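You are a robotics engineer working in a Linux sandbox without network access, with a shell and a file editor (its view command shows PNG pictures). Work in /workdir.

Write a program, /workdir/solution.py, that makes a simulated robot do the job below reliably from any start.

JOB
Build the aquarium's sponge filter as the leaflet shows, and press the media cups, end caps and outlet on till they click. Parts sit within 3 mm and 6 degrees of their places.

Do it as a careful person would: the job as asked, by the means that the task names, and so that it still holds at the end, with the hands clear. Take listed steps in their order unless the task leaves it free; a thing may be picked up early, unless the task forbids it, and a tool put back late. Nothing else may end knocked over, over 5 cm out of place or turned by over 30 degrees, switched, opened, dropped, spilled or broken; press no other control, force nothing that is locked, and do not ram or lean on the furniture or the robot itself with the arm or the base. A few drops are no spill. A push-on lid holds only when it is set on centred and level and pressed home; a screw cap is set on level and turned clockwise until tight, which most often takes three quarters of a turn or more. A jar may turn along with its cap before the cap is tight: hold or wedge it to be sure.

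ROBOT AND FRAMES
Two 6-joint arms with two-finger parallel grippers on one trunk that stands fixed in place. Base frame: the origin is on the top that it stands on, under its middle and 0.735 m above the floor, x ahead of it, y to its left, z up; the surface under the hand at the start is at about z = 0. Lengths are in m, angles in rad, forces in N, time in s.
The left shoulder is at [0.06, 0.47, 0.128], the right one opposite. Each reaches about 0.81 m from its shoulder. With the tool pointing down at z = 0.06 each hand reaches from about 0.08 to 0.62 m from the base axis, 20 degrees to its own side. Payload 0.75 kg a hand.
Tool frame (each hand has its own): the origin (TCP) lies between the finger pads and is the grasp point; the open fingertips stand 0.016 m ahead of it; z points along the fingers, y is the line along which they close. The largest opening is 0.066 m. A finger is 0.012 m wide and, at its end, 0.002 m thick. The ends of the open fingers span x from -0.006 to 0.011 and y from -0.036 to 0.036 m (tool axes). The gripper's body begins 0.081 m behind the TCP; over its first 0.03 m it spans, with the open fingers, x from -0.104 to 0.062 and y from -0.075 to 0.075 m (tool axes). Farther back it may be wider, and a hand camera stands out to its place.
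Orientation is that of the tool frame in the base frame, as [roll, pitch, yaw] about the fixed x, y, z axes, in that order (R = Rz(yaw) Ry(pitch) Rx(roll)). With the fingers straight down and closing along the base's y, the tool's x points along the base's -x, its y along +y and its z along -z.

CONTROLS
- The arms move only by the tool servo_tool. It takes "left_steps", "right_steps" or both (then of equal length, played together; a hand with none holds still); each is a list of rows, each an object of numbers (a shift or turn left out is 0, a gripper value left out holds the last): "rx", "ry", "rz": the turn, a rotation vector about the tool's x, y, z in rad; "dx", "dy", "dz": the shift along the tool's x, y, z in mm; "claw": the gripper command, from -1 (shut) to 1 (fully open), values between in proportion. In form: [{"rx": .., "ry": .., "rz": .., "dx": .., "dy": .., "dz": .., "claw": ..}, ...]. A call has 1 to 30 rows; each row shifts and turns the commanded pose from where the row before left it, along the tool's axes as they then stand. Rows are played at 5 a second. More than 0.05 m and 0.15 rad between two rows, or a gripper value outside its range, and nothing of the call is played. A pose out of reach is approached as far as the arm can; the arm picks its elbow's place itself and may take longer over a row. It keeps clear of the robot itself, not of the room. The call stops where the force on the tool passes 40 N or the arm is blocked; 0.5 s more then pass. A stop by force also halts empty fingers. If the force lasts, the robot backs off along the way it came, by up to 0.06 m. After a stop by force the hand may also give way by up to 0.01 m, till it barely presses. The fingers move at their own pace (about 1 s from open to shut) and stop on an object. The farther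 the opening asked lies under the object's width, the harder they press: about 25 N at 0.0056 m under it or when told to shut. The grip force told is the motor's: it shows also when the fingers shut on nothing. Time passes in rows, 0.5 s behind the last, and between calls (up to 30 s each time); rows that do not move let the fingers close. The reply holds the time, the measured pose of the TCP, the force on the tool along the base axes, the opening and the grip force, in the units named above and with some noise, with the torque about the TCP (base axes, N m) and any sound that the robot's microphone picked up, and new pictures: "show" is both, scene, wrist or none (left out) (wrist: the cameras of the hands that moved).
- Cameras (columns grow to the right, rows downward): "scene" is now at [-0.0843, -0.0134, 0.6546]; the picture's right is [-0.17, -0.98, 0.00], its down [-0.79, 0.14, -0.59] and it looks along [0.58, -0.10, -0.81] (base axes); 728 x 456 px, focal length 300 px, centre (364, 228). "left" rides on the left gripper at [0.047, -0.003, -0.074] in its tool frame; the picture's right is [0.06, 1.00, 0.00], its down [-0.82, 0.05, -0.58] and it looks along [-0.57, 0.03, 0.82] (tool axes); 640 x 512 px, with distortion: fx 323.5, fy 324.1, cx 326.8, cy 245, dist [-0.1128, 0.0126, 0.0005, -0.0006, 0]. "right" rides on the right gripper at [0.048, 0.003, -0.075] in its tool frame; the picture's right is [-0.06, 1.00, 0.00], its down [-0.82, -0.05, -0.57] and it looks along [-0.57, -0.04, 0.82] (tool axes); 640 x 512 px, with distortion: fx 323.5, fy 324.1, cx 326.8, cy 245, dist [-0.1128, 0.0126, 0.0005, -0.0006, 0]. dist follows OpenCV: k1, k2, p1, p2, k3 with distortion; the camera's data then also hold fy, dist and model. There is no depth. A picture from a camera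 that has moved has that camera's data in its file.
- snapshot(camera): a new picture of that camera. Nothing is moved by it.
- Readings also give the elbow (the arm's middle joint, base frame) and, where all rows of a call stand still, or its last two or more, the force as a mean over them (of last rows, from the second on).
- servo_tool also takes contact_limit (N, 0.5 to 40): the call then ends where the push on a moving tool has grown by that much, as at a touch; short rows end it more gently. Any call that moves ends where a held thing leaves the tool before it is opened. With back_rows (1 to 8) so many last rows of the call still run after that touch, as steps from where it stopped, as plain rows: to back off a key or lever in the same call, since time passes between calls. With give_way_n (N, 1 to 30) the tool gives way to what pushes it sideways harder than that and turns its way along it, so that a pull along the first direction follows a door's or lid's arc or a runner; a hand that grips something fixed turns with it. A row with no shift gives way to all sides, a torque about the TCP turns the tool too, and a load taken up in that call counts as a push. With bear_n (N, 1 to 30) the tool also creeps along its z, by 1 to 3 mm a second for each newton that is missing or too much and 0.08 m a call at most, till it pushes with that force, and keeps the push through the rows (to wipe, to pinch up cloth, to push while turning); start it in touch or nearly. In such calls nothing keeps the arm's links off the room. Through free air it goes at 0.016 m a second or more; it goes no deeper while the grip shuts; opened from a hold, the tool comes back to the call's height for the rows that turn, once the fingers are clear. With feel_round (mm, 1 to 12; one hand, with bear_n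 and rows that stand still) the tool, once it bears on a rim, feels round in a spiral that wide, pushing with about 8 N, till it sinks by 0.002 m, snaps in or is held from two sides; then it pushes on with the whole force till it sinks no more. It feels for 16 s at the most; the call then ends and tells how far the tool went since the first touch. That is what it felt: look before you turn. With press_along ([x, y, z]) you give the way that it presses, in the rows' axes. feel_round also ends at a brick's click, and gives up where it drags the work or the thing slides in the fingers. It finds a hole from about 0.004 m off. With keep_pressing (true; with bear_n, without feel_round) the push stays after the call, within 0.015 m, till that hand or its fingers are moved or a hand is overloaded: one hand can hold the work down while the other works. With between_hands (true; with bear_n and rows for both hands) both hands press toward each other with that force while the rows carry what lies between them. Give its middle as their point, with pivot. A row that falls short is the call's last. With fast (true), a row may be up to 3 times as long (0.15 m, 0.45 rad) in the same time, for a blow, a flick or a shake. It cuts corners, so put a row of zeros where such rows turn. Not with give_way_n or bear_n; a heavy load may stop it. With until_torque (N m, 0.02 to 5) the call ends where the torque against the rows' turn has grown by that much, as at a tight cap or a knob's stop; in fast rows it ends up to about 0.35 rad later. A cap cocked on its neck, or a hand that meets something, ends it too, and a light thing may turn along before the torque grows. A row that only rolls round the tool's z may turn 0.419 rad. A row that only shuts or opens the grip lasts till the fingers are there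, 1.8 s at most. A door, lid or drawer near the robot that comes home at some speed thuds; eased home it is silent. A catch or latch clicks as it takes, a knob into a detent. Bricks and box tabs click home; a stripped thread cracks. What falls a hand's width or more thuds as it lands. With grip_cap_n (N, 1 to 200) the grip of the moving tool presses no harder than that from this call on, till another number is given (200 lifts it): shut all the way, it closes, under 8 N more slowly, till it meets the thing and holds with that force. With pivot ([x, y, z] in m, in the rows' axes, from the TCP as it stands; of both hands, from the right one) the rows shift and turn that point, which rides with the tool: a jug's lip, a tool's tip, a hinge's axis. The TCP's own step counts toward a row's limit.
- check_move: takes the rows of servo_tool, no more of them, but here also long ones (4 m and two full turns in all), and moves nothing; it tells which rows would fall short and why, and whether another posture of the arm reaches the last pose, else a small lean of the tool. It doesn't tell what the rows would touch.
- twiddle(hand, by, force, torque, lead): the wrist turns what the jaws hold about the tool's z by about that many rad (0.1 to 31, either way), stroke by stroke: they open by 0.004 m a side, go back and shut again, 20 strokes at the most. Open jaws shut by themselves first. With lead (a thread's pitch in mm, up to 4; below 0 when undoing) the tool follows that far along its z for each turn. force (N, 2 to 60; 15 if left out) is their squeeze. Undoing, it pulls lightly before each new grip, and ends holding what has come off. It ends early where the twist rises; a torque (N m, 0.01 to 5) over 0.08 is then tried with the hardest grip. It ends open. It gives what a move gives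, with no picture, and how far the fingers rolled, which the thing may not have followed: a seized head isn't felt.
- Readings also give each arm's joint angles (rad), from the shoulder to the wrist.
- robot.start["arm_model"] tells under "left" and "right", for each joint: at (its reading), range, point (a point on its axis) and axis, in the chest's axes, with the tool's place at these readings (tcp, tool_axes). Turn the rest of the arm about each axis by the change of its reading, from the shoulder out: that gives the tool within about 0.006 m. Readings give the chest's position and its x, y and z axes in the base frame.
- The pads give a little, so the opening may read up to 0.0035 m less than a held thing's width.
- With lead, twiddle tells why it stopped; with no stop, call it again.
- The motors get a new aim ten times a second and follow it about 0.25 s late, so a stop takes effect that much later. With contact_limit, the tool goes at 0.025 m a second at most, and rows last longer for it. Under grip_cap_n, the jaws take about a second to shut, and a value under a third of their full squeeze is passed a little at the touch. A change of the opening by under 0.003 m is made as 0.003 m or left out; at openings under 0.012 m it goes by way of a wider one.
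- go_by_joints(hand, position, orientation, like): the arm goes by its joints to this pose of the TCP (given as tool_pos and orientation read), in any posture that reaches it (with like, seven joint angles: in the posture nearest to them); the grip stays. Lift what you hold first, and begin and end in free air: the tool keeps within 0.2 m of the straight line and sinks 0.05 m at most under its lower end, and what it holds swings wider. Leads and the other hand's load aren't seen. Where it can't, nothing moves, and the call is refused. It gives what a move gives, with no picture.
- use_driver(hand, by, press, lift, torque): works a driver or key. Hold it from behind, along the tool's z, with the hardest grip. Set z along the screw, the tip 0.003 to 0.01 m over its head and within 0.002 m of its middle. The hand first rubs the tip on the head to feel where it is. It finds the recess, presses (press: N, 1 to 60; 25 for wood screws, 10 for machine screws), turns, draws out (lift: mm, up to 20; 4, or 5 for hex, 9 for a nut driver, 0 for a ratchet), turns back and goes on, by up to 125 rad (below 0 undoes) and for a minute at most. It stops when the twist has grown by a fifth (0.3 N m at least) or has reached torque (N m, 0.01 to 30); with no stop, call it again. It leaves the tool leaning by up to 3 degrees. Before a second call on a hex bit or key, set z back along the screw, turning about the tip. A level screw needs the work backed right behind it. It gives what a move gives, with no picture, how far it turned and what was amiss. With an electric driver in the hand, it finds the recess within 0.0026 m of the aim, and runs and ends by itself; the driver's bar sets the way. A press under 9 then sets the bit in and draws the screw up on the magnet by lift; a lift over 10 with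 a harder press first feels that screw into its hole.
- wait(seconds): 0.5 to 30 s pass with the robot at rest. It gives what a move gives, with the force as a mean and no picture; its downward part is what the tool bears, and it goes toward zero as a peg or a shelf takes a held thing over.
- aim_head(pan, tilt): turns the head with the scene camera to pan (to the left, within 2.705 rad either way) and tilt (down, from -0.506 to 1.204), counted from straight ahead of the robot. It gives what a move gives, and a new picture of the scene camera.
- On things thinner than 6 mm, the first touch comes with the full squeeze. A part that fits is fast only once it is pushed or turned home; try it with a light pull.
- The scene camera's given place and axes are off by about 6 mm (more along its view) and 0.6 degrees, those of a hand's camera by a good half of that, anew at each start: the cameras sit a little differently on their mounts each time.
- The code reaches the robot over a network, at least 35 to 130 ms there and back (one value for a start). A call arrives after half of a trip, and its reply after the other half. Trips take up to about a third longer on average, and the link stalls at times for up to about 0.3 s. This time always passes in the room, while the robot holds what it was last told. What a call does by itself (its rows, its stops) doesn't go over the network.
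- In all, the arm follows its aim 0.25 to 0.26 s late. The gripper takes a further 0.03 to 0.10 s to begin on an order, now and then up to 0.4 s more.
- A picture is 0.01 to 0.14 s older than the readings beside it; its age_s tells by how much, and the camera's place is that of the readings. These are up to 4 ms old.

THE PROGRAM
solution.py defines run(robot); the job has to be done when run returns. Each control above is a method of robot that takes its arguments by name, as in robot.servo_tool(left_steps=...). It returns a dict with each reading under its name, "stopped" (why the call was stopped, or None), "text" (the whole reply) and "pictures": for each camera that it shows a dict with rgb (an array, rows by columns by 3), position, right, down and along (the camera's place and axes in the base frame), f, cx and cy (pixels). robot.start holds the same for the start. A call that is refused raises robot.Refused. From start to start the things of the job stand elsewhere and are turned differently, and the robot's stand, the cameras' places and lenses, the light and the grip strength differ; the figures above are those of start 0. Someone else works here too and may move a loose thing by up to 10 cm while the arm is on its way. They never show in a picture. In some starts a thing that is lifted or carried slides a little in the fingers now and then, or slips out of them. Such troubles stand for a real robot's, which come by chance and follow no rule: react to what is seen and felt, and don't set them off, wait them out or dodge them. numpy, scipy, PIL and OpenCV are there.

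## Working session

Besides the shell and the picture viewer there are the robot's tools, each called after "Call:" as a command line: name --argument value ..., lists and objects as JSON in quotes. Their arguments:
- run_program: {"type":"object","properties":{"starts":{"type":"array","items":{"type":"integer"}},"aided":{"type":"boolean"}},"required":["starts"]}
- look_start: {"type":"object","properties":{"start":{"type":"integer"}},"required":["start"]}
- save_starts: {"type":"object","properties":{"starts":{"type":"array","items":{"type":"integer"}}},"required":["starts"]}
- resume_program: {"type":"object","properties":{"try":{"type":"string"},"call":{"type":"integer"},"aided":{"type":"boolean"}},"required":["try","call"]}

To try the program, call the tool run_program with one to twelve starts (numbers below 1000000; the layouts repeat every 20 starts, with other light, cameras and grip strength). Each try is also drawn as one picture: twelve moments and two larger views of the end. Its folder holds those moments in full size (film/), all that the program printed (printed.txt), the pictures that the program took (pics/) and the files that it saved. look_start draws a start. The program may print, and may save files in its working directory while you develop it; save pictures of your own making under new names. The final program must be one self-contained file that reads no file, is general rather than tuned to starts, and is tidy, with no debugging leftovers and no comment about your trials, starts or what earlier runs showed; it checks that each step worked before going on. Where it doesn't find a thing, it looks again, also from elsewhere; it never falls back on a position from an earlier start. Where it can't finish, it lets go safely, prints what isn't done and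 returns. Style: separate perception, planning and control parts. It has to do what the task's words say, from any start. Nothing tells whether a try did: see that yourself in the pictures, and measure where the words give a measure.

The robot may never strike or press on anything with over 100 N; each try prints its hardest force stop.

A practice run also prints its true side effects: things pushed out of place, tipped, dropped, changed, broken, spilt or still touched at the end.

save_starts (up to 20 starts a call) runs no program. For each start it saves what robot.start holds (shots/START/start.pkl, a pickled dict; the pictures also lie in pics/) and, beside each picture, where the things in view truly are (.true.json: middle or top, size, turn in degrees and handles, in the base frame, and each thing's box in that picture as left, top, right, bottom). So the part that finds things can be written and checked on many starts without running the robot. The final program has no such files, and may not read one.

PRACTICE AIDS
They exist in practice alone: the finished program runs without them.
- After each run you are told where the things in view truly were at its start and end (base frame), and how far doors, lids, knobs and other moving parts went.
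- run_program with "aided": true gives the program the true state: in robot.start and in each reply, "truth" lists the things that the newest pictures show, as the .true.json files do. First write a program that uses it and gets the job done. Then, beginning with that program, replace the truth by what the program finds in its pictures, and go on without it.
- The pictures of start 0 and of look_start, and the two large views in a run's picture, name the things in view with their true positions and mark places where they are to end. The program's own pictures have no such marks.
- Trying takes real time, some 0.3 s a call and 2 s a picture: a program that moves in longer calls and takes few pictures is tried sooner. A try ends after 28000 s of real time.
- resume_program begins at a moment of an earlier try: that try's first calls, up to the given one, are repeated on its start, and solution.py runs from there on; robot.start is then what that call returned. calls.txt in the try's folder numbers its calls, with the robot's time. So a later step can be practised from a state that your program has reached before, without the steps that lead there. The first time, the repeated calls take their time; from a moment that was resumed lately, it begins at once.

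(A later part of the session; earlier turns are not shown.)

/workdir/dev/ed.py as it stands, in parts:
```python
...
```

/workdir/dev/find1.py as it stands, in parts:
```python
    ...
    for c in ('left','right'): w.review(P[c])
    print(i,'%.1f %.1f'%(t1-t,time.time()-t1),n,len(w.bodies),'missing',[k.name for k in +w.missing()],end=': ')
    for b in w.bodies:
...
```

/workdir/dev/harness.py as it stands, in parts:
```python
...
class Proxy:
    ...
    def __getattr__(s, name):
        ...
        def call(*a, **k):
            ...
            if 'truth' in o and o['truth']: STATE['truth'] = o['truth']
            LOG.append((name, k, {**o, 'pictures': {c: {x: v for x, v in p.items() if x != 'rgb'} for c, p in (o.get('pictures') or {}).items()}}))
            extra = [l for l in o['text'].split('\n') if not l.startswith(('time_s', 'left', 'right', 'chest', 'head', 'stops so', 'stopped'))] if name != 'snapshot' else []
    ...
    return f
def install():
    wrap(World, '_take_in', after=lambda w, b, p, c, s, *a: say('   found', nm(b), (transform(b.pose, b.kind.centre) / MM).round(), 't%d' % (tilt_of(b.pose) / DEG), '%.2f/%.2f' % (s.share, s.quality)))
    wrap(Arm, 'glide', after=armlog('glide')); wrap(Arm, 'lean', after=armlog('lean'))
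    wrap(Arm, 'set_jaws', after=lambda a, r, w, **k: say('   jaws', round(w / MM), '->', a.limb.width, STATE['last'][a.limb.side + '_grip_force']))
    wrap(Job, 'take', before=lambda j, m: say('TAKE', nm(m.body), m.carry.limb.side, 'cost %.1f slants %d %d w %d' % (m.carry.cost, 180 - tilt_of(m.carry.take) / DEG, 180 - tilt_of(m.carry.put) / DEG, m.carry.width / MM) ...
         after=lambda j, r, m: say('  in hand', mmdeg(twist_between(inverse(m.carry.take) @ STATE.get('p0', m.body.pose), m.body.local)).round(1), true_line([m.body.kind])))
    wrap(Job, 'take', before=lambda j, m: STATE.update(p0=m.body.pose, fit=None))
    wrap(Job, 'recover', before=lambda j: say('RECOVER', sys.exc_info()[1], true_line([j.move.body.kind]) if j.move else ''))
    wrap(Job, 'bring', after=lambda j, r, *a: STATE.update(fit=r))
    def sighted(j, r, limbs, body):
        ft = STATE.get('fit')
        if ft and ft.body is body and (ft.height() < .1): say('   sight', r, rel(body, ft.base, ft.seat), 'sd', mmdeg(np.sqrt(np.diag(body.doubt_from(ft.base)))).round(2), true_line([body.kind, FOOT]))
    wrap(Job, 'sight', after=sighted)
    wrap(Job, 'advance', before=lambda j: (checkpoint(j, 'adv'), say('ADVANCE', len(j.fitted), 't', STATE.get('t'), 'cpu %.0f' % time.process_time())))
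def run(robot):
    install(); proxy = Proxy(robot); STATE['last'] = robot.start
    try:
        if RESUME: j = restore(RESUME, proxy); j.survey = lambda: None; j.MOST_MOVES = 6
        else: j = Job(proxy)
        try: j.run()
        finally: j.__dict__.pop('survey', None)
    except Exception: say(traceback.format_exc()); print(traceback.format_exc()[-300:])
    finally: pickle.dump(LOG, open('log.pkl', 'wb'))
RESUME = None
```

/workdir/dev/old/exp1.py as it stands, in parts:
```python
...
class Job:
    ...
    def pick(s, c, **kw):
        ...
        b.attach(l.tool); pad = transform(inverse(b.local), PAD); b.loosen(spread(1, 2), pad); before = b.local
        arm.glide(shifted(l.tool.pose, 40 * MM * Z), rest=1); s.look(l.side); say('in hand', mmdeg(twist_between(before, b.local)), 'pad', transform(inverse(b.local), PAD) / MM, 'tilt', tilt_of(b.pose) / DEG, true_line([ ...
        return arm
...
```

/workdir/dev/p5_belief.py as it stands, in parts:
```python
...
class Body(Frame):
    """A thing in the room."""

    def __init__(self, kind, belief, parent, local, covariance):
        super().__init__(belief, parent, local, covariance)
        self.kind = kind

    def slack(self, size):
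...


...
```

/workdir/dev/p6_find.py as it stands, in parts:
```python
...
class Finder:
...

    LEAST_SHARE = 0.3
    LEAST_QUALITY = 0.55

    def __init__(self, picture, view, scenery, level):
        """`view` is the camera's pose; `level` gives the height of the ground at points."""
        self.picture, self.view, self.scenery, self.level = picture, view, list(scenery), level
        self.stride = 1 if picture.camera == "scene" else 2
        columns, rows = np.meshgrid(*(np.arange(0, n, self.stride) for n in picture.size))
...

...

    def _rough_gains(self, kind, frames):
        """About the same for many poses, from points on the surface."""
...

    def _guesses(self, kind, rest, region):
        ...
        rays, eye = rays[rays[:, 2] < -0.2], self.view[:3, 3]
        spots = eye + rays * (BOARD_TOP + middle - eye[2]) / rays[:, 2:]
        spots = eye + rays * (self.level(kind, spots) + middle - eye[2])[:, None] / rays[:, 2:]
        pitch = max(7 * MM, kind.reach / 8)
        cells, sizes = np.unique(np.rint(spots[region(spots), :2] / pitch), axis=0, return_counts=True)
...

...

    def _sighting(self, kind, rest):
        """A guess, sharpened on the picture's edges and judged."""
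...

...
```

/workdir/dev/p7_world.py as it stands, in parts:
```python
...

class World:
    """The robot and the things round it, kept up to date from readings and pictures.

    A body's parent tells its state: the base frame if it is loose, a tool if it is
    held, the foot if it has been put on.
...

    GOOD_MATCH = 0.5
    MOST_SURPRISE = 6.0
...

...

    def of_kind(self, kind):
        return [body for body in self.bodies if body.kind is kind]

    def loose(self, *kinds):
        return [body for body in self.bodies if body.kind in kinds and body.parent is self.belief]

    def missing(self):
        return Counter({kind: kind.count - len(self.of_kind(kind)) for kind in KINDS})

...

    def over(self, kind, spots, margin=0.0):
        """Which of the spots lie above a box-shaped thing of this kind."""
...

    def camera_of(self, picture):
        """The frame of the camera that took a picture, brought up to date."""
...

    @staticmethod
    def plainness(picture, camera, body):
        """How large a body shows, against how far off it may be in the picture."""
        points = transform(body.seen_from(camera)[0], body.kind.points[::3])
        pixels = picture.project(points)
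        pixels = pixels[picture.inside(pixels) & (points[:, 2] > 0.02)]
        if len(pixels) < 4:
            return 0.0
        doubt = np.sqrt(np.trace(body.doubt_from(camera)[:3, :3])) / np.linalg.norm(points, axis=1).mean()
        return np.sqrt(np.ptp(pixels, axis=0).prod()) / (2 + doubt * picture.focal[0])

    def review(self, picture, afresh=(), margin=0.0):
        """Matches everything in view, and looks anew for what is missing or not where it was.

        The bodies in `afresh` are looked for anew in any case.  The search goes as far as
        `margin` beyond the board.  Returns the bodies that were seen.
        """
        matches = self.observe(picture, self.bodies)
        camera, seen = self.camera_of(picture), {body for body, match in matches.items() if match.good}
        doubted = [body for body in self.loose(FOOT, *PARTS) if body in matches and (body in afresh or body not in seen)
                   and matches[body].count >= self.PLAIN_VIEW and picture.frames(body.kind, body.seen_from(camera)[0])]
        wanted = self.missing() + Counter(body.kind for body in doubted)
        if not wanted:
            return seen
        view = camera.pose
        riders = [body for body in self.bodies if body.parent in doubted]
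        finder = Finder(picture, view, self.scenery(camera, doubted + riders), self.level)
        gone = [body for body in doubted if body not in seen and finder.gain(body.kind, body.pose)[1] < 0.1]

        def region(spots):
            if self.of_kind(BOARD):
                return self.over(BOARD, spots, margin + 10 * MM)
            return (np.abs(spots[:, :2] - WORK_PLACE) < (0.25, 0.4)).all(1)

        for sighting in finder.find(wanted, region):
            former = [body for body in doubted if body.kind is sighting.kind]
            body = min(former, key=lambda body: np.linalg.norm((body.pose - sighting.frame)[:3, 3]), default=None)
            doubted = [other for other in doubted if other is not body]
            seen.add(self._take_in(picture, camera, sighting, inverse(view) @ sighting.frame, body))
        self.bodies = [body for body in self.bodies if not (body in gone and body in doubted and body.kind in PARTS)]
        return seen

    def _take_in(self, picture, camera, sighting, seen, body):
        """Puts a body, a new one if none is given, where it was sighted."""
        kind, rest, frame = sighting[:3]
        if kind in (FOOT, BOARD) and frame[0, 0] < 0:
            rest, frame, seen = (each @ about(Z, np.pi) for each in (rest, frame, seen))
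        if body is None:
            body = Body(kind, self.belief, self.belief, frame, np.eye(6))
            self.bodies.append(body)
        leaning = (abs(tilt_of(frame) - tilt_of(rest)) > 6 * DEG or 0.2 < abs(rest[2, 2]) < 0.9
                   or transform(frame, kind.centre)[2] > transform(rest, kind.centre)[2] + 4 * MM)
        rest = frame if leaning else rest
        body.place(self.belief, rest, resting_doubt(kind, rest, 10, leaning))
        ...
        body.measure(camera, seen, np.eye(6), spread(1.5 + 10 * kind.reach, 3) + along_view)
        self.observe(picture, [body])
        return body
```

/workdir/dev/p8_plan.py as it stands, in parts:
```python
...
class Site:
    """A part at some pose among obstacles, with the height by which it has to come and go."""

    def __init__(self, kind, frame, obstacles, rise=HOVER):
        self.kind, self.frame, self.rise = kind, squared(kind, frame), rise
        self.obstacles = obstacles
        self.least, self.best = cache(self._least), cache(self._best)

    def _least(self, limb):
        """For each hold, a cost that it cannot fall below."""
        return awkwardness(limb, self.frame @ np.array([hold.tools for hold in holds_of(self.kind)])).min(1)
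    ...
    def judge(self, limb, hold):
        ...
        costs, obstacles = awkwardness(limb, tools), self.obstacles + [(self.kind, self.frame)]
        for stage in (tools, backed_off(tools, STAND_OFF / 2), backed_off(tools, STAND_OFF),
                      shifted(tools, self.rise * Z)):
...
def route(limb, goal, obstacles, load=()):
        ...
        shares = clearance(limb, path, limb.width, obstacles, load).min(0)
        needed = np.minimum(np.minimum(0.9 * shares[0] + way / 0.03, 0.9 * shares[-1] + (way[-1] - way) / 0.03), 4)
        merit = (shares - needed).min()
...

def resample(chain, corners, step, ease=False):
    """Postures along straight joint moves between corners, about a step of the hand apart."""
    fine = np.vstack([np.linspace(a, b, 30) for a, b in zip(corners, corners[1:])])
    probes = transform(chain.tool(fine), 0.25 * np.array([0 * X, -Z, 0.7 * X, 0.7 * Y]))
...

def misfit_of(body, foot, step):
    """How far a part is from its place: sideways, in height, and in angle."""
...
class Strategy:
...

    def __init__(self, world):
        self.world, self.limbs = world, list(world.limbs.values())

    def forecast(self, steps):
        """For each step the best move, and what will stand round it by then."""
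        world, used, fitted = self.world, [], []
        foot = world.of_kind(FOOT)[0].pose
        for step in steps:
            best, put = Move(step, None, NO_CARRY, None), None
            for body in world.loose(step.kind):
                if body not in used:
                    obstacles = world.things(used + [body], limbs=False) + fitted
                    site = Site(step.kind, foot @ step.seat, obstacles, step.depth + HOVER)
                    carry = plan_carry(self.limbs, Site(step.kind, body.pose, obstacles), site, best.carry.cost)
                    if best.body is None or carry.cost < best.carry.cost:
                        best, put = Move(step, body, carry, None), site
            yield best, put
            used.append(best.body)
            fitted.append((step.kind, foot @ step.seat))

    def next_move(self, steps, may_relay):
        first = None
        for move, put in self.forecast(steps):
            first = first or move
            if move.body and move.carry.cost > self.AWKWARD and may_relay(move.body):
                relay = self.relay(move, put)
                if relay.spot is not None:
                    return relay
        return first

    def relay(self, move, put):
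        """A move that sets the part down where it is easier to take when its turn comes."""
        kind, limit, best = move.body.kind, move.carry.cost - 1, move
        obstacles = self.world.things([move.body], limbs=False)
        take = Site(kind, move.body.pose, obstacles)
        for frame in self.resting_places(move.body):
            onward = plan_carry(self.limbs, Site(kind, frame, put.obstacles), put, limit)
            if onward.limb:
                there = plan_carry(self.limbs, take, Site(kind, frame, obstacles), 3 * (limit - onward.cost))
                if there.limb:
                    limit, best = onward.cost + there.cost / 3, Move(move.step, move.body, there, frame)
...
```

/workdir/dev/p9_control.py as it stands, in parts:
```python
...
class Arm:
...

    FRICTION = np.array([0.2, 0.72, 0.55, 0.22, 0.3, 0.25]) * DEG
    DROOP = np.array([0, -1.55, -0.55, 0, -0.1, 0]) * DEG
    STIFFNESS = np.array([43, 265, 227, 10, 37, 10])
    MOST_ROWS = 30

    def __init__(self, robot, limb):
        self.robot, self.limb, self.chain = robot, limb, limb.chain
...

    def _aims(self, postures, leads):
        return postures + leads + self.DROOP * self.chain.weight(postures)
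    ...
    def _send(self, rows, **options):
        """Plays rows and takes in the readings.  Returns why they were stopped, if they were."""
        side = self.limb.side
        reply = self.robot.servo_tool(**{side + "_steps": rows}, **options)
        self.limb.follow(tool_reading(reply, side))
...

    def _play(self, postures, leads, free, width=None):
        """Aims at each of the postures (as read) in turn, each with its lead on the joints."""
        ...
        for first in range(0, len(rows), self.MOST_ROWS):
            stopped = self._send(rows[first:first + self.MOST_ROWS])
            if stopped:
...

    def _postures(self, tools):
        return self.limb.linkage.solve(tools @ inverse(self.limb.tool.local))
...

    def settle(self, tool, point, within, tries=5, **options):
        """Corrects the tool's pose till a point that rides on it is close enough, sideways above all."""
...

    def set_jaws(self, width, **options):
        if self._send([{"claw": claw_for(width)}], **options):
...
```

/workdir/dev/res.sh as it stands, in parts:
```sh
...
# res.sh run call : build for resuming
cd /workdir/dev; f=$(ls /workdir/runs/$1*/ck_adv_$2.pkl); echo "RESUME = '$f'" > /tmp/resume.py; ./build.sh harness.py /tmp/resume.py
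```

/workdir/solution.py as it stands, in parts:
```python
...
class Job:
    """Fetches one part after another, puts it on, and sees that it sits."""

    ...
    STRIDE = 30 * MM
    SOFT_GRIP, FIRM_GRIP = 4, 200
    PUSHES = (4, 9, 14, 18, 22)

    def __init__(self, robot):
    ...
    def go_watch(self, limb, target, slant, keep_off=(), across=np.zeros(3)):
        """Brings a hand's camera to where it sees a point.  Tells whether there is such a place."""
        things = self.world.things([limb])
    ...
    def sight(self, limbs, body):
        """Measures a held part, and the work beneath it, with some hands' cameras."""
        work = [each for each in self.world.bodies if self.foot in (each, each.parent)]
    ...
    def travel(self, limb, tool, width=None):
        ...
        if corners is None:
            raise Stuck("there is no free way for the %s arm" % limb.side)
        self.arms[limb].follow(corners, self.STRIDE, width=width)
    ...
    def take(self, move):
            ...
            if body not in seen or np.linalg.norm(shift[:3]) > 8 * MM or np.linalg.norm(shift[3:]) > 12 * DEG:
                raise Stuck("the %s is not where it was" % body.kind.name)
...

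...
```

```bash
cd /workdir/dev && mkdir -p bak && cp p*_*.py harness.py bak/ && python3 - <<'EOF'
from ed import *
# ---- belief
sub('p5_belief.py','''    """A thing in the room."""
''','''    """A thing in the room.  Its parent is the base frame if it is loose, a tool if it is held,
    and the foot if it sits on the place of some `step`; `home` tells that it has been pressed home.
    """
''')
sub('p5_belief.py','        self.kind = kind\n','        self.kind, self.step, self.home = kind, None, False\n')
# ---- finder
between('p6_find.py','    def __init__(self, picture, view','        self.stride','''    def __init__(self, picture, view, scenery, level):
        """`view` is the camera's pose; `level` gives the height of the ground at points."""
        self.picture, self.view, self.scenery, self.level = picture, view, list(scenery), level
''')
sub('p6_find.py','''    def _rough_gains''','''    def refutes(self, kind, frame):
        """Whether the picture shows other colours where a thing should be."""
        shown, _, paint, _ = self._cover(kind, frame)
        misfits = self.misfits[paint, shown][paint > 1]
        return len(misfits) > 25 and (misfits.mean() > 0.8 or self.gain(kind, frame)[1] < -0.15)

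    def _rough_gains''')
between('p6_find.py','        spots = eye + rays * (BOARD_TOP','        pitch = max','''        spots = np.vstack([eye + rays * (height + middle - eye[2]) / rays[:, 2:] for height in self.LEVELS])
        spots = spots[np.abs(spots[:, 2] - middle - self.level(kind, spots)) < 3 * MM]
''')
sub('p6_find.py','    LEAST_QUALITY = 0.55\n','    LEAST_QUALITY = 0.55\n    LEVELS = np.array([0, 9, 22.6, 33.2, 55, 69.2, 79.2, 143.1]) * MM\n')
between('p6_find.py','    def _sighting(',None,'''    def _sighting(self, kind, rest, leaning):
        """A guess, sharpened on the picture's edges and judged."""
        back = inverse(self.view)
        if not self.picture.frames(kind, back @ rest) or self.gain(kind, rest)[1] < 0.6 * self.LEAST_SHARE:
            return None
        doubt = both(back[:3, :3]) @ resting_doubt(kind, rest, 1, leaning) @ both(back[:3, :3]).T
        match = Match(self.picture, kind.solids, back @ rest, doubt, self.scenery)
        frame = self.view @ match.frame
        return Sighting(kind, rest, frame, match.quality, *self.gain(kind, frame))

    def find(self, wanted, region, known, seats):
        """Up to so many things of each kind.  Large things go first, lest small ones are seen in them.

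        `known` are sightings (with no rest) that stand unless a better one is found;
        `seats` are poses off the ground at which things may be, as (kind, pose).
        """
        wanted = Counter(wanted)
        for kinds in ((BOARD,), (FOOT,), (SPONGE, CUP, BLOCK), (TUBE, STRAINER, OUTLET), (CAP,)):
            kinds = [kind for kind in kinds if wanted[kind] > 0]
            sightings = [self._sighting(kind, frame, not upright(frame)) for kind in kinds
                         for rest in kind.rests for frame in self._guesses(kind, rest, region)]
            sightings += [self._sighting(kind, frame, True) for kind, frame in seats if kind in kinds]
            sightings += [sighting for sighting in known if sighting.kind in kinds]
            while sightings := [s for s in sightings if s and wanted[s.kind] > 0
                                and s.share > self.LEAST_SHARE and s.quality > self.LEAST_QUALITY]:
                best = max(sightings, key=self._merit)
                yield best
                wanted[best.kind] -= 1
                self.accept(best.kind, best.frame)
                sightings = [Sighting(*s[:4], *self.gain(s.kind, s.frame)) for s in sightings]

    @staticmethod
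    def _merit(sighting):
        """Where a round thing shows too small to tell how it rests, it is taken to stand upright."""
        usual = upright(sighting.frame) and not sighting.kind.keyed
        merit = (sighting.gain + 6 * np.sqrt(sighting.gain) * usual) * (1 + sighting.quality)
        return merit * (1.04 if sighting.rest is None else 1)

    def accept(self, kind, frame):
        """Adds a thing to what explains the picture."""
        shown, self.depth[shown], paint, _ = self._cover(kind, frame)
        self.misfit[shown], self.telling[shown] = self.misfits[paint, shown], kind is BOARD
        self.scenery.append((kind.solids, inverse(self.view) @ frame))
''')
# ---- world
between('p7_world.py','class World:','    GOOD_MATCH','''class World:
    """The robot and the things round it, kept up to date from readings and pictures."""

''')
between('p7_world.py','    def of_kind','    def loose','''    def read(self, reply):
        for side, limb in self.limbs.items():
            limb.follow(tool_reading(reply, side))
            limb.width = reply[side + "_width"]

    def of_kind(self, kind):
        return [body for body in self.bodies if body.kind is kind]

    @property
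    def foot(self):
        return self.of_kind(FOOT)[0]

    def work(self):
        """The foot and all that sits on it."""
        return [body for body in self.bodies if self.foot in (body, body.parent)]

    def part_on(self, step):
        return next((body for body in self.bodies if body.step is step), None)

    def open_steps(self):
        return [step for step in STEPS if not any(body.step is step and body.home for body in self.bodies)]

    def vacancies(self):
        """The empty places whose turn it is."""
        steps = [step for step in STEPS if not self.part_on(step)] if self.of_kind(FOOT) else []
        return [step for step in steps if step.kind is steps[0].kind]

    def misfit(self, body, step):
        """How far a part is from a place: sideways, in height, in tilt and in its turn about the vertical."""
        offset = inverse(self.foot.pose @ step.seat) @ body.pose
        yaw = abs(np.arctan2(offset[1, 0], offset[0, 0])) * body.kind.keyed
        return np.hypot(*offset[:2, 3]), offset[2, 3], tilt_of(offset), yaw

    def engaged(self, body, step):
        """Whether a part has gone past the mouth of a place."""
        aside, height, tilt, _ = self.misfit(body, step)
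        return body.kind is step.kind and aside < 4 * MM and -5 * MM < height < step.depth - 3 * MM and tilt < 12 * DEG

''')
sub('p7_world.py','''        return Counter({kind: kind.count - len(self.of_kind(kind)) for kind in KINDS})''','''        return +Counter({kind: kind.count - len(self.of_kind(kind)) for kind in KINDS})''')
between('p7_world.py','    def over(','    def camera_of','''    @staticmethod
    def over(body, spots, margin=0.0):
        """Which of the spots lie above an upright thing."""
        local, half = (spots[:, :2] - body.pose[:2, 3]) @ body.pose[:2, :2], body.kind.points[:, :2].max(0)
        if body.kind.keyed:
            return (np.abs(local) < half + margin).all(1)
        return np.linalg.norm(local, axis=1) < half[0] + margin

    def level(self, kind, spots):
        """The height of what a thing would rest on at each spot."""
        supports = [] if kind is BOARD else self.of_kind(BOARD)
        if kind in PARTS and self.of_kind(FOOT):
            supports += [body for body in self.work() if body.kind in (FOOT, CUP, SPONGE)]
        result = np.zeros(len(spots))
        for body in supports:
            top = body.pose[2, 3] + (FOOT_TOP if body.kind is FOOT else body.kind.points[:, 2].max())
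            result = np.maximum(result, top * self.over(body, spots, 3 * MM if body.kind is BOARD else -3 * MM))
        return result

''')
between('p7_world.py','    def review(','    def _take_in','''    def review(self, picture, afresh=(), margin=0.0):
        """Matches everything in view, and looks anew for what is missing or not where it was.

        The bodies in `afresh` are looked for anew in any case.  The search goes as far as
        `margin` beyond the board.  Returns the bodies that were seen.
        """
        matches = self.observe(picture, self.bodies)
        camera, seen = self.camera_of(picture), {body for body, match in matches.items() if match.good}
        doubted = [body for body in self.loose(FOOT, *PARTS) + [body for body in self.bodies if body.step]
                   if body in matches and (body in afresh or body not in seen)
                   and matches[body].count >= self.PLAIN_VIEW and picture.frames(body.kind, body.seen_from(camera)[0])]
        if not doubted and not self.missing():
            return seen
        riders = [body for body in self.bodies if body.parent in doubted]
        finder = Finder(picture, camera.pose, self.scenery(camera, doubted + riders), self.level)
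        doubted = [body for body in doubted if body not in riders]
        gone = [body for body in doubted if body not in seen and finder.refutes(body.kind, body.pose)]
        for body in doubted:
            if body.step and body not in gone:
                finder.accept(body.kind, body.pose)
        self.bodies = [body for body in self.bodies if body.kind is FOOT or body not in gone]
        doubted = [body for body in doubted if body in self.bodies and not body.step]
        known = [Sighting(body.kind, None, body.pose, matches[body].quality, *finder.gain(body.kind, body.pose))
                 for body in doubted if body in seen]
        seats = [(step.kind, self.foot.pose @ step.seat) for step in self.vacancies()]

        def region(spots):
            if self.of_kind(BOARD):
                return self.over(self.of_kind(BOARD)[0], spots, margin + 10 * MM)
            return (np.abs(spots[:, :2] - WORK_PLACE) < (0.25, 0.4)).all(1)

        for sighting in finder.find(self.missing() + Counter(body.kind for body in doubted), region, known, seats):
            offsets = {body: np.linalg.norm((body.pose - sighting.frame)[:3, 3])
                       for body in doubted if body.kind is sighting.kind}
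            body = min(offsets, key=offsets.get, default=None)
            if body and self.missing()[body.kind] and offsets[body] > 3 * body.kind.reach:
                body = None
            doubted = [other for other in doubted if other is not body]
            if sighting.rest is not None:
                seen.add(self._take_in(picture, camera, sighting, inverse(finder.view) @ sighting.frame, body))
        return seen

''')
sub('p7_world.py','''        self.observe(picture, [body])
        return body''','''        self.observe(picture, [body])
        for step in self.vacancies():
            if self.engaged(body, step):
                body.attach(self.foot)
                body.step, body.home = step, kind.soft
        return body''')
sub('p7_world.py','''                   or transform(frame, kind.centre)[2] > transform(rest, kind.centre)[2] + 4 * MM)''','''                   or transform(frame, kind.centre)[2] > transform(rest, kind.centre)[2] + 4 * MM
                   or kind in PARTS and transform(rest, kind.points)[:, 2].min() > 2 * BOARD_TOP)''')
# ---- plan
between('p8_plan.py','def misfit_of','Move = ','')
sub('p8_plan.py','''    """A part at some pose among obstacles, with the height by which it has to come and go."""

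    def __init__(self, kind, frame, obstacles, rise=HOVER):
        self.kind, self.frame, self.rise = kind, squared(kind, frame), rise
        self.obstacles = obstacles
''','''    """A part at some pose among obstacles, with the height by which it has to come and go.

    Tool poses like the `shunned` ones, which have failed before, cost extra.
    """

    def __init__(self, kind, frame, obstacles, rise=HOVER, shunned=()):
        self.kind, self.frame, self.rise = kind, squared(kind, frame), rise
        self.obstacles, self.shunned = obstacles, shunned
''')
sub('p8_plan.py','''        for stage in (tools, backed''','''        for failed in self.shunned:
            costs += np.exp(-(((tools - failed)[:, :3] / (0.6, 0.6, 0.6, 20 * MM)) ** 2).sum((1, 2)))
        for stage in (tools, backed''')
between('p8_plan.py','        needed = np.minimum(np.minimum(0.9','\n\ndef resample','''        near_ends = np.minimum(shares[0] + way / 0.03, shares[-1] + (way[-1] - way) / 0.03)
        if (shares >= np.minimum(0.85 * near_ends - 0.1, 4)).all():
            return corners
        spare = (shares - np.minimum(near_ends - 0.4, 0.4)).min()
        if spare > best[0]:
            best = spare, corners
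    return best[1]
''')
between('p8_plan.py','    def __init__(self, world):\n        self.world, self.limbs','    def relay','''    def __init__(self, world):
        self.world, self.limbs = world, list(world.limbs.values())
        self.shunned, self.relays = [], Counter()

    def candidates(self, step):
        """The parts that could go to a place; one that sits on it or lies on the work has to go first."""
        world = self.world
        if world.part_on(step):
            return [world.part_on(step)]
        loose = world.loose(step.kind)
        return [body for body in loose if world.over(world.foot, transform(body.pose, body.kind.points)).any()] or loose

    def forecast(self):
        """For each open step the best move, and the site to which it leads."""
        world, used, fitted = self.world, [], []
        for step in world.open_steps():
            best, put, seat = Move(step, None, NO_CARRY, None), None, world.foot.pose @ step.seat
            for body in [body for body in self.candidates(step) if body not in used] or world.loose(step.kind):
                if body not in used:
                    obstacles = world.things(used + [body], limbs=False) + fitted
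                    take = Site(step.kind, body.pose, obstacles, HOVER, self.shunned)
                    site = Site(step.kind, seat, obstacles, step.depth + HOVER, self.shunned)
                    carry = plan_carry(self.limbs, take, site, best.carry.cost)
                    if best.body is None or carry.cost < best.carry.cost:
                        best, put = Move(step, body, carry, None), site
            yield best, put
            used.append(best.body)
            fitted.append((step.kind, seat))

    def next_move(self):
        """The move for the first open step, unless a part had better be set down anew while there is room."""
        first = None
        for move, put in self.forecast():
            first = first or move
            if move.body and not move.body.step and move.carry.cost > self.AWKWARD and self.relays[move.body] < 3:
                relay = self.relay(move, put)
                if relay.spot is not None:
                    return relay
        return first

''')
sub('p8_plan.py','take = Site(kind, move.body.pose, obstacles)','take = Site(kind, move.body.pose, obstacles, HOVER, self.shunned)')
# ---- control
between('p9_control.py','    FRICTION =','    DROOP','    FRICTION = np.array([0.11, 0.72, 0.42, 0.1, 0.22, 0.12]) * DEG\n')
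between('p9_control.py','    def __init__(self, robot, limb)','    def _aims','''    def __init__(self, robot, world, limb):
        self.robot, self.world, self.limb, self.chain = robot, world, limb, limb.chain
        self.aim, self.clicks, self.least_width = self._aims(limb.linkage.read, 0), 0, 0.0

''')
between('p9_control.py','        side = self.limb.side\n        reply','    def _play','''        reply = self.robot.servo_tool(**{self.limb.side + "_steps": rows}, **options)
        self.world.read(reply)
        self.clicks += any(sound in str(reply.get("heard")) for sound in ("snap", "click"))
        if reply["stopped"]:
            read = self.limb.linkage.read
            self.aim = read if "now the measured" in reply["stopped"] else self._aims(read, 0)
        return reply["stopped"]

    def holds(self):
        """Whether the jaws are still held apart by what they gripped."""
        return self.limb.width > self.least_width > 0

''')
between('p9_control.py','            stopped = self._send(rows[first','    def _postures','''            if stopped := self._send(rows[first:first + self.MOST_ROWS]):
                raise Stuck("the %s arm %s" % (self.limb.side, stopped))
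        self.aim = aims[-1]
        if free:
            lead = self._lead()
            self.aim = self.aim - 0.6 * (lead - np.clip(lead, -self.FRICTION, self.FRICTION))
        if self.least_width and not self.holds():
            raise Stuck("the %s hand has lost its part" % self.limb.side)

''')
sub('p9_control.py','within, tries=5,','within, tries=4,')
between('p9_control.py','    def set_jaws',None,'''    def open(self, width):
        self.least_width = 0.0
        self._send([{"claw": claw_for(width)}])

    def grip(self, width, soft):
        """Shuts the jaws on something this wide.  Tells whether it is there."""
        for _ in range(3 if soft else 1):
            self._send([{"claw": -1.0}], grip_cap_n=self.SOFT_GRIP if soft else self.FIRM_GRIP)
        self.least_width = width - (20 if soft else 5) * MM
        return self.holds() and self.limb.width < width + 3 * MM
''')
sub('p9_control.py','    MOST_ROWS = 30\n','    SOFT_GRIP, FIRM_GRIP = 4, 200\n    MOST_ROWS = 30\n')
EOF
cat > pa_job.py <<'EOF'


# ======================================================================
# Control, part 2: the job, step by step.
# ======================================================================

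class Job:
    """Fetches one part after another, puts it on, and sees that it sits."""

    MOST_MOVES = 45
    STRIDE = 30 * MM
    PUSHES = (4, 9, 14, 18, 22)

    def __init__(self, robot):
        self.robot, self.world = robot, World(robot.start)
        self.arms = {limb: Arm(robot, self.world, limb) for limb in self.world.limbs.values()}
        self.strategy = Strategy(self.world)
        self.move, self.lost_at, self.presses, self.searches = None, [], Counter(), 0

    def other(self, limb):
        return next(each for each in self.arms if each is not limb)

    def limb_near(self, point):
        return self.world.limbs["left" if point[1] > 0 else "right"]

    # ---- moving

    def way_to(self, limb, tool):
        held = [body for body in self.world.bodies if body.parent is limb.tool]
        load = [(body.kind, body.local) for body in held]
        return route(limb, limb.linkage.solve(tool), self.world.things([limb] + held), load)

    def travel(self, limb, tool, width=None):
        corners = self.way_to(limb, tool)
        if corners is None:
            raise Stuck("there is no free way for the %s arm" % limb.side)
        self.arms[limb].follow(corners, self.STRIDE, width=width)

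    def park(self, limb):
        side = np.sign(limb.chain.shoulder[1])
        tool = pose([0.24, side * 0.36, 0.24]) @ about(Z, -side * 40 * DEG) @ about(Y, 170 * DEG)
        if np.abs(tool - limb.tool.pose).max() > 0.05:
            self.travel(limb, tool, WIDEST)

    def go_watch(self, limb, target, slant, across=np.zeros(3), keep_off=()):
        """Brings a hand's camera to where it sees a point.  Tells whether there is such a place."""
        things = self.world.things([limb])
        for tool in islice(viewpoints(limb, target, slant, things + list(keep_off), things, across), 6):
            if (corners := self.way_to(limb, tool)) is not None:
                self.arms[limb].follow(corners, self.STRIDE)
                return True
        return False

    # ---- looking

    def picture(self, camera):
        return Picture(camera, self.robot.snapshot(camera=camera)["pictures"][camera])

    def survey(self):
        """Calibrates the hands' cameras, and finds everything on the board."""
        world = self.world
        pictures = {camera: Picture(camera, data) for camera, data in self.robot.start["pictures"].items()}
        for side in world.limbs:
            world.calibrate(pictures[side])
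        world.review(pictures["scene"])
        for side in world.limbs:
            world.observe(pictures[side], world.bodies)
        self.overlook()
        for y in (0.12, 0.3, -0.12, -0.3):
            unsure = [body for body in world.loose(*PARTS) if not upright(body.pose) or body.kind.keyed]
            self.look_at(np.array([0.4, y, 0.07]), unsure)

    def overlook(self):
        """Clears the view and looks over the whole table."""
        for limb in self.arms:
            self.park(limb)
        for body in self.world.loose(*PARTS):
            body.loosen(body.slack(0.4))
        self.world.review(self.picture("scene"), margin=0.2 * bool(self.lost_at))

    def look_at(self, point, afresh=(), limb=None, across=np.zeros(3)):
        """Has a close look at a point and at what stands round it."""
        limb = limb or self.limb_near(point)
        self.park(self.other(limb))
        if self.go_watch(limb, point, 28 * DEG, across):
            return self.world.review(self.picture(limb.side), afresh, 0.2 * bool(self.lost_at))
        return set()

    def search(self):
        """Looks closely where parts were lost, then over the board and beyond it, till nothing is missing."""
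        self.searches += 1
        jitter = np.random.default_rng(self.searches).uniform(-0.04, 0.04, 2)
        grid = [(x, side * y) for side in (1, -1) for x, y in ((0.42, 0.06), (0.27, 0.08), (0.27, 0.3), (0.44, 0.3))]
        for spot in self.lost_at[-1:] + list(grid + jitter):
            if self.world.missing():
                self.look_at(np.r_[spot, 0.06])

    def sight(self, limbs, body):
        """Measures a held part, and the work beneath it, with some hands' cameras."""
        seen, work = set(), self.world.work()
        for limb in limbs:
            matches = self.world.observe(self.picture(limb.side), work + [body])
            seen |= {each for each, match in matches.items() if match.good}
        if body not in seen:
            raise Stuck("the %s is not seen in the hand" % body.kind.name)
        return seen.intersection(work)

    # ---- handling

    def take(self, move):
        """Grips a part where it is."""
        body, carry = move.body, move.carry
        limb, arm, planned = carry.limb, self.arms[carry.limb], body.pose
        grasp = inverse(planned) @ carry.take
        self.travel(limb, backed_off(carry.take, STAND_OFF), opening_for(carry.width))
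        for distance, within in ((0.4 * STAND_OFF, 2 * MM), (0, 1.5 * MM)):
            afresh = [body] if distance and not upright(planned) else []
            seen = self.world.review(self.picture(limb.side), afresh)
            shift = twist_between(carry.take, body.pose @ grasp)
            if body not in seen or np.linalg.norm(shift[:3]) > 8 * MM or np.linalg.norm(shift[3:]) > 12 * DEG:
                raise Stuck("the %s is not where it was" % body.kind.name)
            arm.settle(backed_off(body.pose @ grasp, distance), PAD, within)
        if not arm.grip(carry.width, body.kind.soft):
            arm.open(opening_for(carry.width))
            raise Stuck("the %s was missed" % body.kind.name)
        body.attach(limb.tool)
        body.step = None

    def lift(self, move):
        limb, body = move.carry.limb, move.body
        self.arms[limb].glide(shifted(limb.tool.pose, 30 * MM * Z))
        body.loosen(body.slack(1.5))
        self.sight([limb], body)

    def bring(self, move, base, seat, depth):
        """Carries the held part over a place."""
        fitting = Fitting(move.carry.limb, move.body, base, seat)
        fitting.planned = move.carry.put
        fitting.plan(move.carry.width, self.world.things([move.body], limbs=False), depth + HOVER)
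        self.travel(fitting.limb, fitting.tool(depth + HOVER))
        move.body.loosen(move.body.slack(1.2))
        return fitting

    def let_go(self, move, parent):
        limb = move.carry.limb
        arm = self.arms[limb]
        arm.relax()
        move.body.attach(parent)
        arm.open(opening_for(move.carry.width))
        move.body.loosen(spread(1.5, 2))
        arm.glide(backed_off(limb.tool.pose, STAND_OFF))

    def set_down(self, move):
        """Sets the held part down on a free spot of the board."""
        board = self.world.of_kind(BOARD)[0]
        fitting = self.bring(move, board, inverse(board.pose) @ move.spot, 0)
        arm = self.arms[fitting.limb]
        self.world.observe(self.picture(fitting.limb.side), self.world.bodies)
        arm.settle(fitting.tool(9 * MM), fitting.tip(), 2.5 * MM)
        arm.glide(fitting.tool(-1.5 * MM), 2.5 * MM, free=False)
        self.let_go(move, self.world.belief)

    def put_on(self, move):
        """Brings the held part to its place and sets it in.  Returns the cameras that see it there."""
        step, body, limb = move.step, move.body, move.carry.limb
        arm, helper = self.arms[limb], self.other(limb)
        fitting = self.bring(move, self.world.foot, step.seat, step.depth)
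        sweep = limb.pieces(fitting.tool(0)) + limb.pieces(backed_off(fitting.tool(0), STAND_OFF))
        mouth, across = transform(self.world.foot.pose @ step.seat, step.depth * Z), np.cross(limb.tool.pose[:3, 1], Z)
        watchers = [limb] + [helper] * self.go_watch(helper, mouth, 60 * DEG, across, sweep)
        for _ in range(5):
            self.line_up(fitting, step, watchers)
            if self.enter(fitting, step):
                return fitting, watchers
            arm.glide(fitting.tool(step.depth + 12 * MM))
            self.loosen_work()
            body.loosen(body.slack(1))
        raise Stuck("the %s does not go on" % body.kind.name)

    def line_up(self, fitting, step, watchers):
        """Brings the part square over the mouth of its place, till looking again changes little."""
        for height in (11 * MM, 6 * MM, 6 * MM, 6 * MM):
            before = transform(fitting.tool(step.depth), fitting.tip()), fitting.tool(step.depth)
            if not self.sight(watchers, fitting.body):
                raise Stuck("the foot is not where it was")
            change = twist_between(before[1], fitting.tool(step.depth))
            self.arms[fitting.limb].settle(fitting.tool(step.depth + height), fitting.tip(), 1.3 * MM)
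            if height < 10 * MM and np.linalg.norm(change[:3]) < 3 * MM and np.linalg.norm(change[3:]) < 3 * DEG:
                return
            fitting.body.loosen(fitting.body.slack(0.4))

    def enter(self, fitting, step):
        """Lowers the part past the mouth of its place.  Tells whether it went in."""
        arm = self.arms[fitting.limb]
        arm.glide(fitting.tool(step.depth - 7 * MM), 2.5 * MM, free=False)
        if fitting.height() > step.depth - 3.5 * MM:
            arm.lean(fitting.tool(fitting.height()), fitting.tip(), 4)
        return fitting.height() < step.depth - 3.5 * MM

    def press(self, fitting, step, clicks):
        """Presses harder and harder till the part clicks, if it is one that does, or slides in the jaws."""
        arm = self.arms[fitting.limb]
        if step.kind.soft:
            arm.glide(fitting.tool(3 * MM), 5 * MM, free=False)
            return
        for force in self.PUSHES if step.clicks else self.PUSHES[:2]:
            if arm.clicks == clicks and fitting.height() > -3.5 * MM:
                arm.lean(fitting.tool(max(fitting.height(), 0)), fitting.tip(), force)

    def loosen_work(self):
        for body in self.world.work():
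            body.loosen(body.slack(1.0 if body.kind is FOOT else 0.3))

    def check(self, move, clicked, watchers):
        """Looks whether a part that has just been let go sits on its place."""
        world, step, body = self.world, move.step, move.body
        self.loosen_work()
        body.place(world.foot, step.seat, spread(np.array([0.4, 0.4, 3]), np.array([1.5, 1.5, 4])))
        body.step = step
        seen = [body in world.review(self.picture(limb.side)) for limb in watchers]
        if body not in world.bodies:
            self.lost_at.append(body.pose[:2, 3])
            raise Stuck("the %s has not stayed on" % body.kind.name)
        self.presses[step] += 1
        _, height, tilt, yaw = world.misfit(body, step)
        low = any(seen) and height < 2.5 * MM and tilt < 5 * DEG
        body.home = (clicked if step.clicks else low) and yaw < 3.5 * DEG
        if not body.home and self.presses[step] >= 3 and (low or clicked):
            print("the %s sits on its place, but it is not sure that it is home" % body.kind.name)
            body.home = True
        if not body.home and not world.engaged(body, step):
            body.attach(world.belief)
            body.step = None

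    # ---- the course of the work

    def choose(self):
        """The next move, on a part that has just been seen from close by."""
        world, examined = self.world, []
        if world.missing() and (self.searches < len(self.lost_at) + 1 or self.lacking()):
            self.search()
        for _ in range(6):
            if self.lacking():
                self.search()
            if self.lacking():
                raise Stuck("not found: " + ", ".join(kind.name for kind in world.missing()))
            move = self.strategy.next_move()
            if move.body in examined:
                break
            examined.append(move.body)
            middle, across = transform(move.body.pose, move.body.kind.centre), np.cross(move.body.pose[:3, 2], Z)
            self.look_at(middle, [move.body], move.carry.limb, across)
        if move.carry.limb is None or move.body not in world.bodies:
            raise Stuck("there is no way to take a %s" % move.step.kind.name)
        return move

    def lacking(self):
        """Whether something is missing that is needed for the next step."""
        missing = self.world.missing()
        return any(missing[kind] for kind in (BOARD, FOOT, self.world.open_steps()[0].kind))

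    def advance(self):
        """Makes the next move."""
        move = self.choose()
        limb, placed = move.carry.limb, move.body.step is move.step
        self.park(self.other(limb))
        self.move, clicks = move, self.arms[limb].clicks
        self.take(move)
        if move.spot is not None:
            self.strategy.relays[move.body] += 1
            self.lift(move)
            self.set_down(move)
        else:
            if placed:
                fitting, watchers = Fitting(limb, move.body, self.world.foot, move.step.seat), [limb]
            else:
                self.lift(move)
                fitting, watchers = self.put_on(move)
            self.press(fitting, move.step, clicks)
            self.let_go(move, self.world.foot)
            self.move = None
            self.check(move, self.arms[limb].clicks > clicks, watchers)
        self.move = None

    def recover(self):
        """After a mishap: frees the hand and takes it out of the way."""
        move, body, limb = self.move, self.move.body, self.move.carry.limb
        arm = self.arms[limb]
        arm.least_width, held = 0.0, body.parent is limb.tool and arm.holds()
        self.strategy.shunned.append(limb.tool.pose if body.parent is limb.tool else move.carry.take)
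        if held:
            clear = self.world.foot.pose @ move.step.seat @ pose((move.step.depth + HOVER) * Z)
            arm.glide(shifted(limb.tool.pose, np.clip(clear[2, 3] - body.pose[2, 3], 10 * MM, 0.1) * Z))
            self.park(self.other(limb))
            self.set_down(self.strategy.aside(move))
        else:
            if body.parent is limb.tool:
                self.world.bodies.remove(body)
                self.lost_at.append(body.pose[:2, 3])
            arm.open(opening_for(move.carry.width))
            arm.glide(backed_off(limb.tool.pose, STAND_OFF))
        self.move = None

    def inspect(self):
        """Looks at the finished filter from both sides; a part that has come off opens its step again."""
        middle = transform(self.world.foot.pose, 0.12 * Z)
        for limb in self.arms:
            if self.go_watch(limb, middle, 60 * DEG, Y):
                self.world.review(self.picture(limb.side))
            self.park(limb)

    def run(self):
        self.survey()
        for _ in range(self.MOST_MOVES):
            try:
                if self.move:
                    self.recover()
                self.overlook()
                if self.world.open_steps():
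                    self.advance()
                else:
                    self.inspect()
                    if not self.world.open_steps():
                        return
            except Stuck as trouble:
                print(trouble)


def run(robot):
    Job(robot).run()
EOF
python3 - <<'EOF'
from ed import *
between('harness.py','def install():','def run(robot)','''def install():
    wrap(World, '_take_in', after=lambda w, b, p, c, s, *a: say('   found' if STATE['n'] < 13 else '   new', nm(b), (transform(b.pose, b.kind.centre) / MM).round(), 't%d' % (tilt_of(b.pose) / DEG), '%.2f/%.2f' % (s.share, s.quality), 'ON SEAT' if b.step else '', true_line([b.kind])))
    wrap(Arm, 'glide', after=armlog('glide')); wrap(Arm, 'lean', after=armlog('lean'))
    wrap(Arm, 'grip', after=lambda a, r, w, s: say('   grip', round(w / MM), '->', a.limb.width, STATE['last'][a.limb.side + '_grip_force']))
    def refuted(f, r, kind, frame):
        shown, _, paint, _ = f._cover(kind, frame); m = f.misfits[paint, shown][paint > 1]
        say('   refute', f.picture.camera, kind.name, r, len(m), 'misfit %.2f share %.2f' % (m.mean() if len(m) else 0, f.gain(kind, frame)[1]), (transform(frame, kind.centre) / MM).round(), true_line([kind]))
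    wrap(Finder, 'refutes', after=refuted)
    wrap(Job, 'take', before=lambda j, m: (STATE.update(p0=m.body.pose, fit=None), say('TAKE', nm(m.body), m.carry.limb.side, 'cost %.1f slants %d %d w %d' % (m.carry.cost, 180 - tilt_of(m.carry.take) / DEG, 180 - tilt_of(m.carry.put) / DEG, m.carry.width / MM), 'relay' if m.spot is not None else 'in place' if m.body.step else '', (transform(m.body.pose, m.body.kind.centre) / MM).round(), 't%d' % (tilt_of(m.body.pose) / DEG), true_line([m.body.kind]))))
    wrap(Job, 'lift', after=lambda j, r, m: say('  in hand', mmdeg(twist_between(inverse(m.carry.take) @ STATE['p0'], m.body.local)).round(1)))
    wrap(Job, 'recover', before=lambda j: say('RECOVER', true_line([j.move.body.kind])))
    wrap(Job, 'search', before=lambda j: say('SEARCH', {k.name: v for k, v in j.world.missing().items()}))
    wrap(Job, 'check', after=lambda j, r, m, c, w: say('CHECK', nm(m.body), 'click', c, 'home', m.body.home, rel(m.body, j.world.foot, m.step.seat), true_line([m.body.kind, FOOT])))
    wrap(Fitting, '__init__', after=lambda f, r, *a: STATE.update(fit=f))
    def sighted(j, r, limbs, body):
        ft = STATE.get('fit')
        if ft and ft.body is body and (ft.height() < .1): say('   sight', len(limbs), rel(body, ft.base, ft.seat), 'sd', mmdeg(np.sqrt(np.diag(body.doubt_from(ft.base)))).round(1), true_line([body.kind, FOOT]))
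    wrap(Job, 'sight', after=sighted)
    def overlooked(j):
        if j.move is None and STATE['n'] > 5: checkpoint(j, 'adv'); say('ROUND open', len(j.world.open_steps()), 't', STATE.get('t'), 'cpu %.0f' % time.process_time())
    wrap(Job, 'overlook', before=overlooked)
    import builtins
    globals()['print'] = lambda *a: (say('TROUBLE', *a), builtins.print(str(a[0])[:70]))
''')
sub('harness.py','j.MOST_MOVES = 6','j.MOST_MOVES = MOVES')
sub('harness.py','else: j = Job(proxy)','else: j = Job(proxy); j.MOST_MOVES = MOVES')
sub('harness.py','RESUME = None','RESUME = None\nMOVES = 22')
sub('harness.py',"say(traceback.format_exc()); print(traceback.format_exc()[-300:])","say(traceback.format_exc()); print(traceback.format_exc()[-70:])")
sub('pa_job.py','''            before = transform(fitting.tool(step.depth), fitting.tip()), fitting.tool(step.depth)
''','''            before = fitting.tool(step.depth)
''')
sub('pa_job.py','twist_between(before[1], ','twist_between(before, ')
EOF
./build.sh harness.py; sed -i 's/+w.missing()/w.missing()/g' /tmp/t1.py; cat >> /tmp/t1.py <<'EOF'
    for x in w.limbs: w.review(P[x],[b for b in w.bodies if not upright(b.pose) or b.kind is OUTLET])
    print(w.missing(),time.time()-t); m=Strategy(w).next_move(); print(m.body.kind.name,m.carry.cost,m.spot is not None,time.time()-t)
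EOF
python3 /tmp/t1.py
```

```text
2139 ../solution.py
[(np.float64(0.88), np.True_), (np.float64(0.99), np.True_)]
0 Counter() 6.722047328948975
Counter() 9.30958366394043
outlet 2.604882449538431 True 19.24188780784607
[(np.float64(0.89), np.True_), (np.float64(0.99), np.True_)]
2 {'lift tube': 1} 5.737033367156982
Counter() 9.022208213806152
outlet 1.472889278020984 True 17.261063814163208
[(np.float64(0.89), np.True_), (np.float64(0.96), np.True_)]
11 Counter() 6.869488477706909
Counter() 8.31598973274231
media cup 0.20614107223350434 False 14.619522333145142
```

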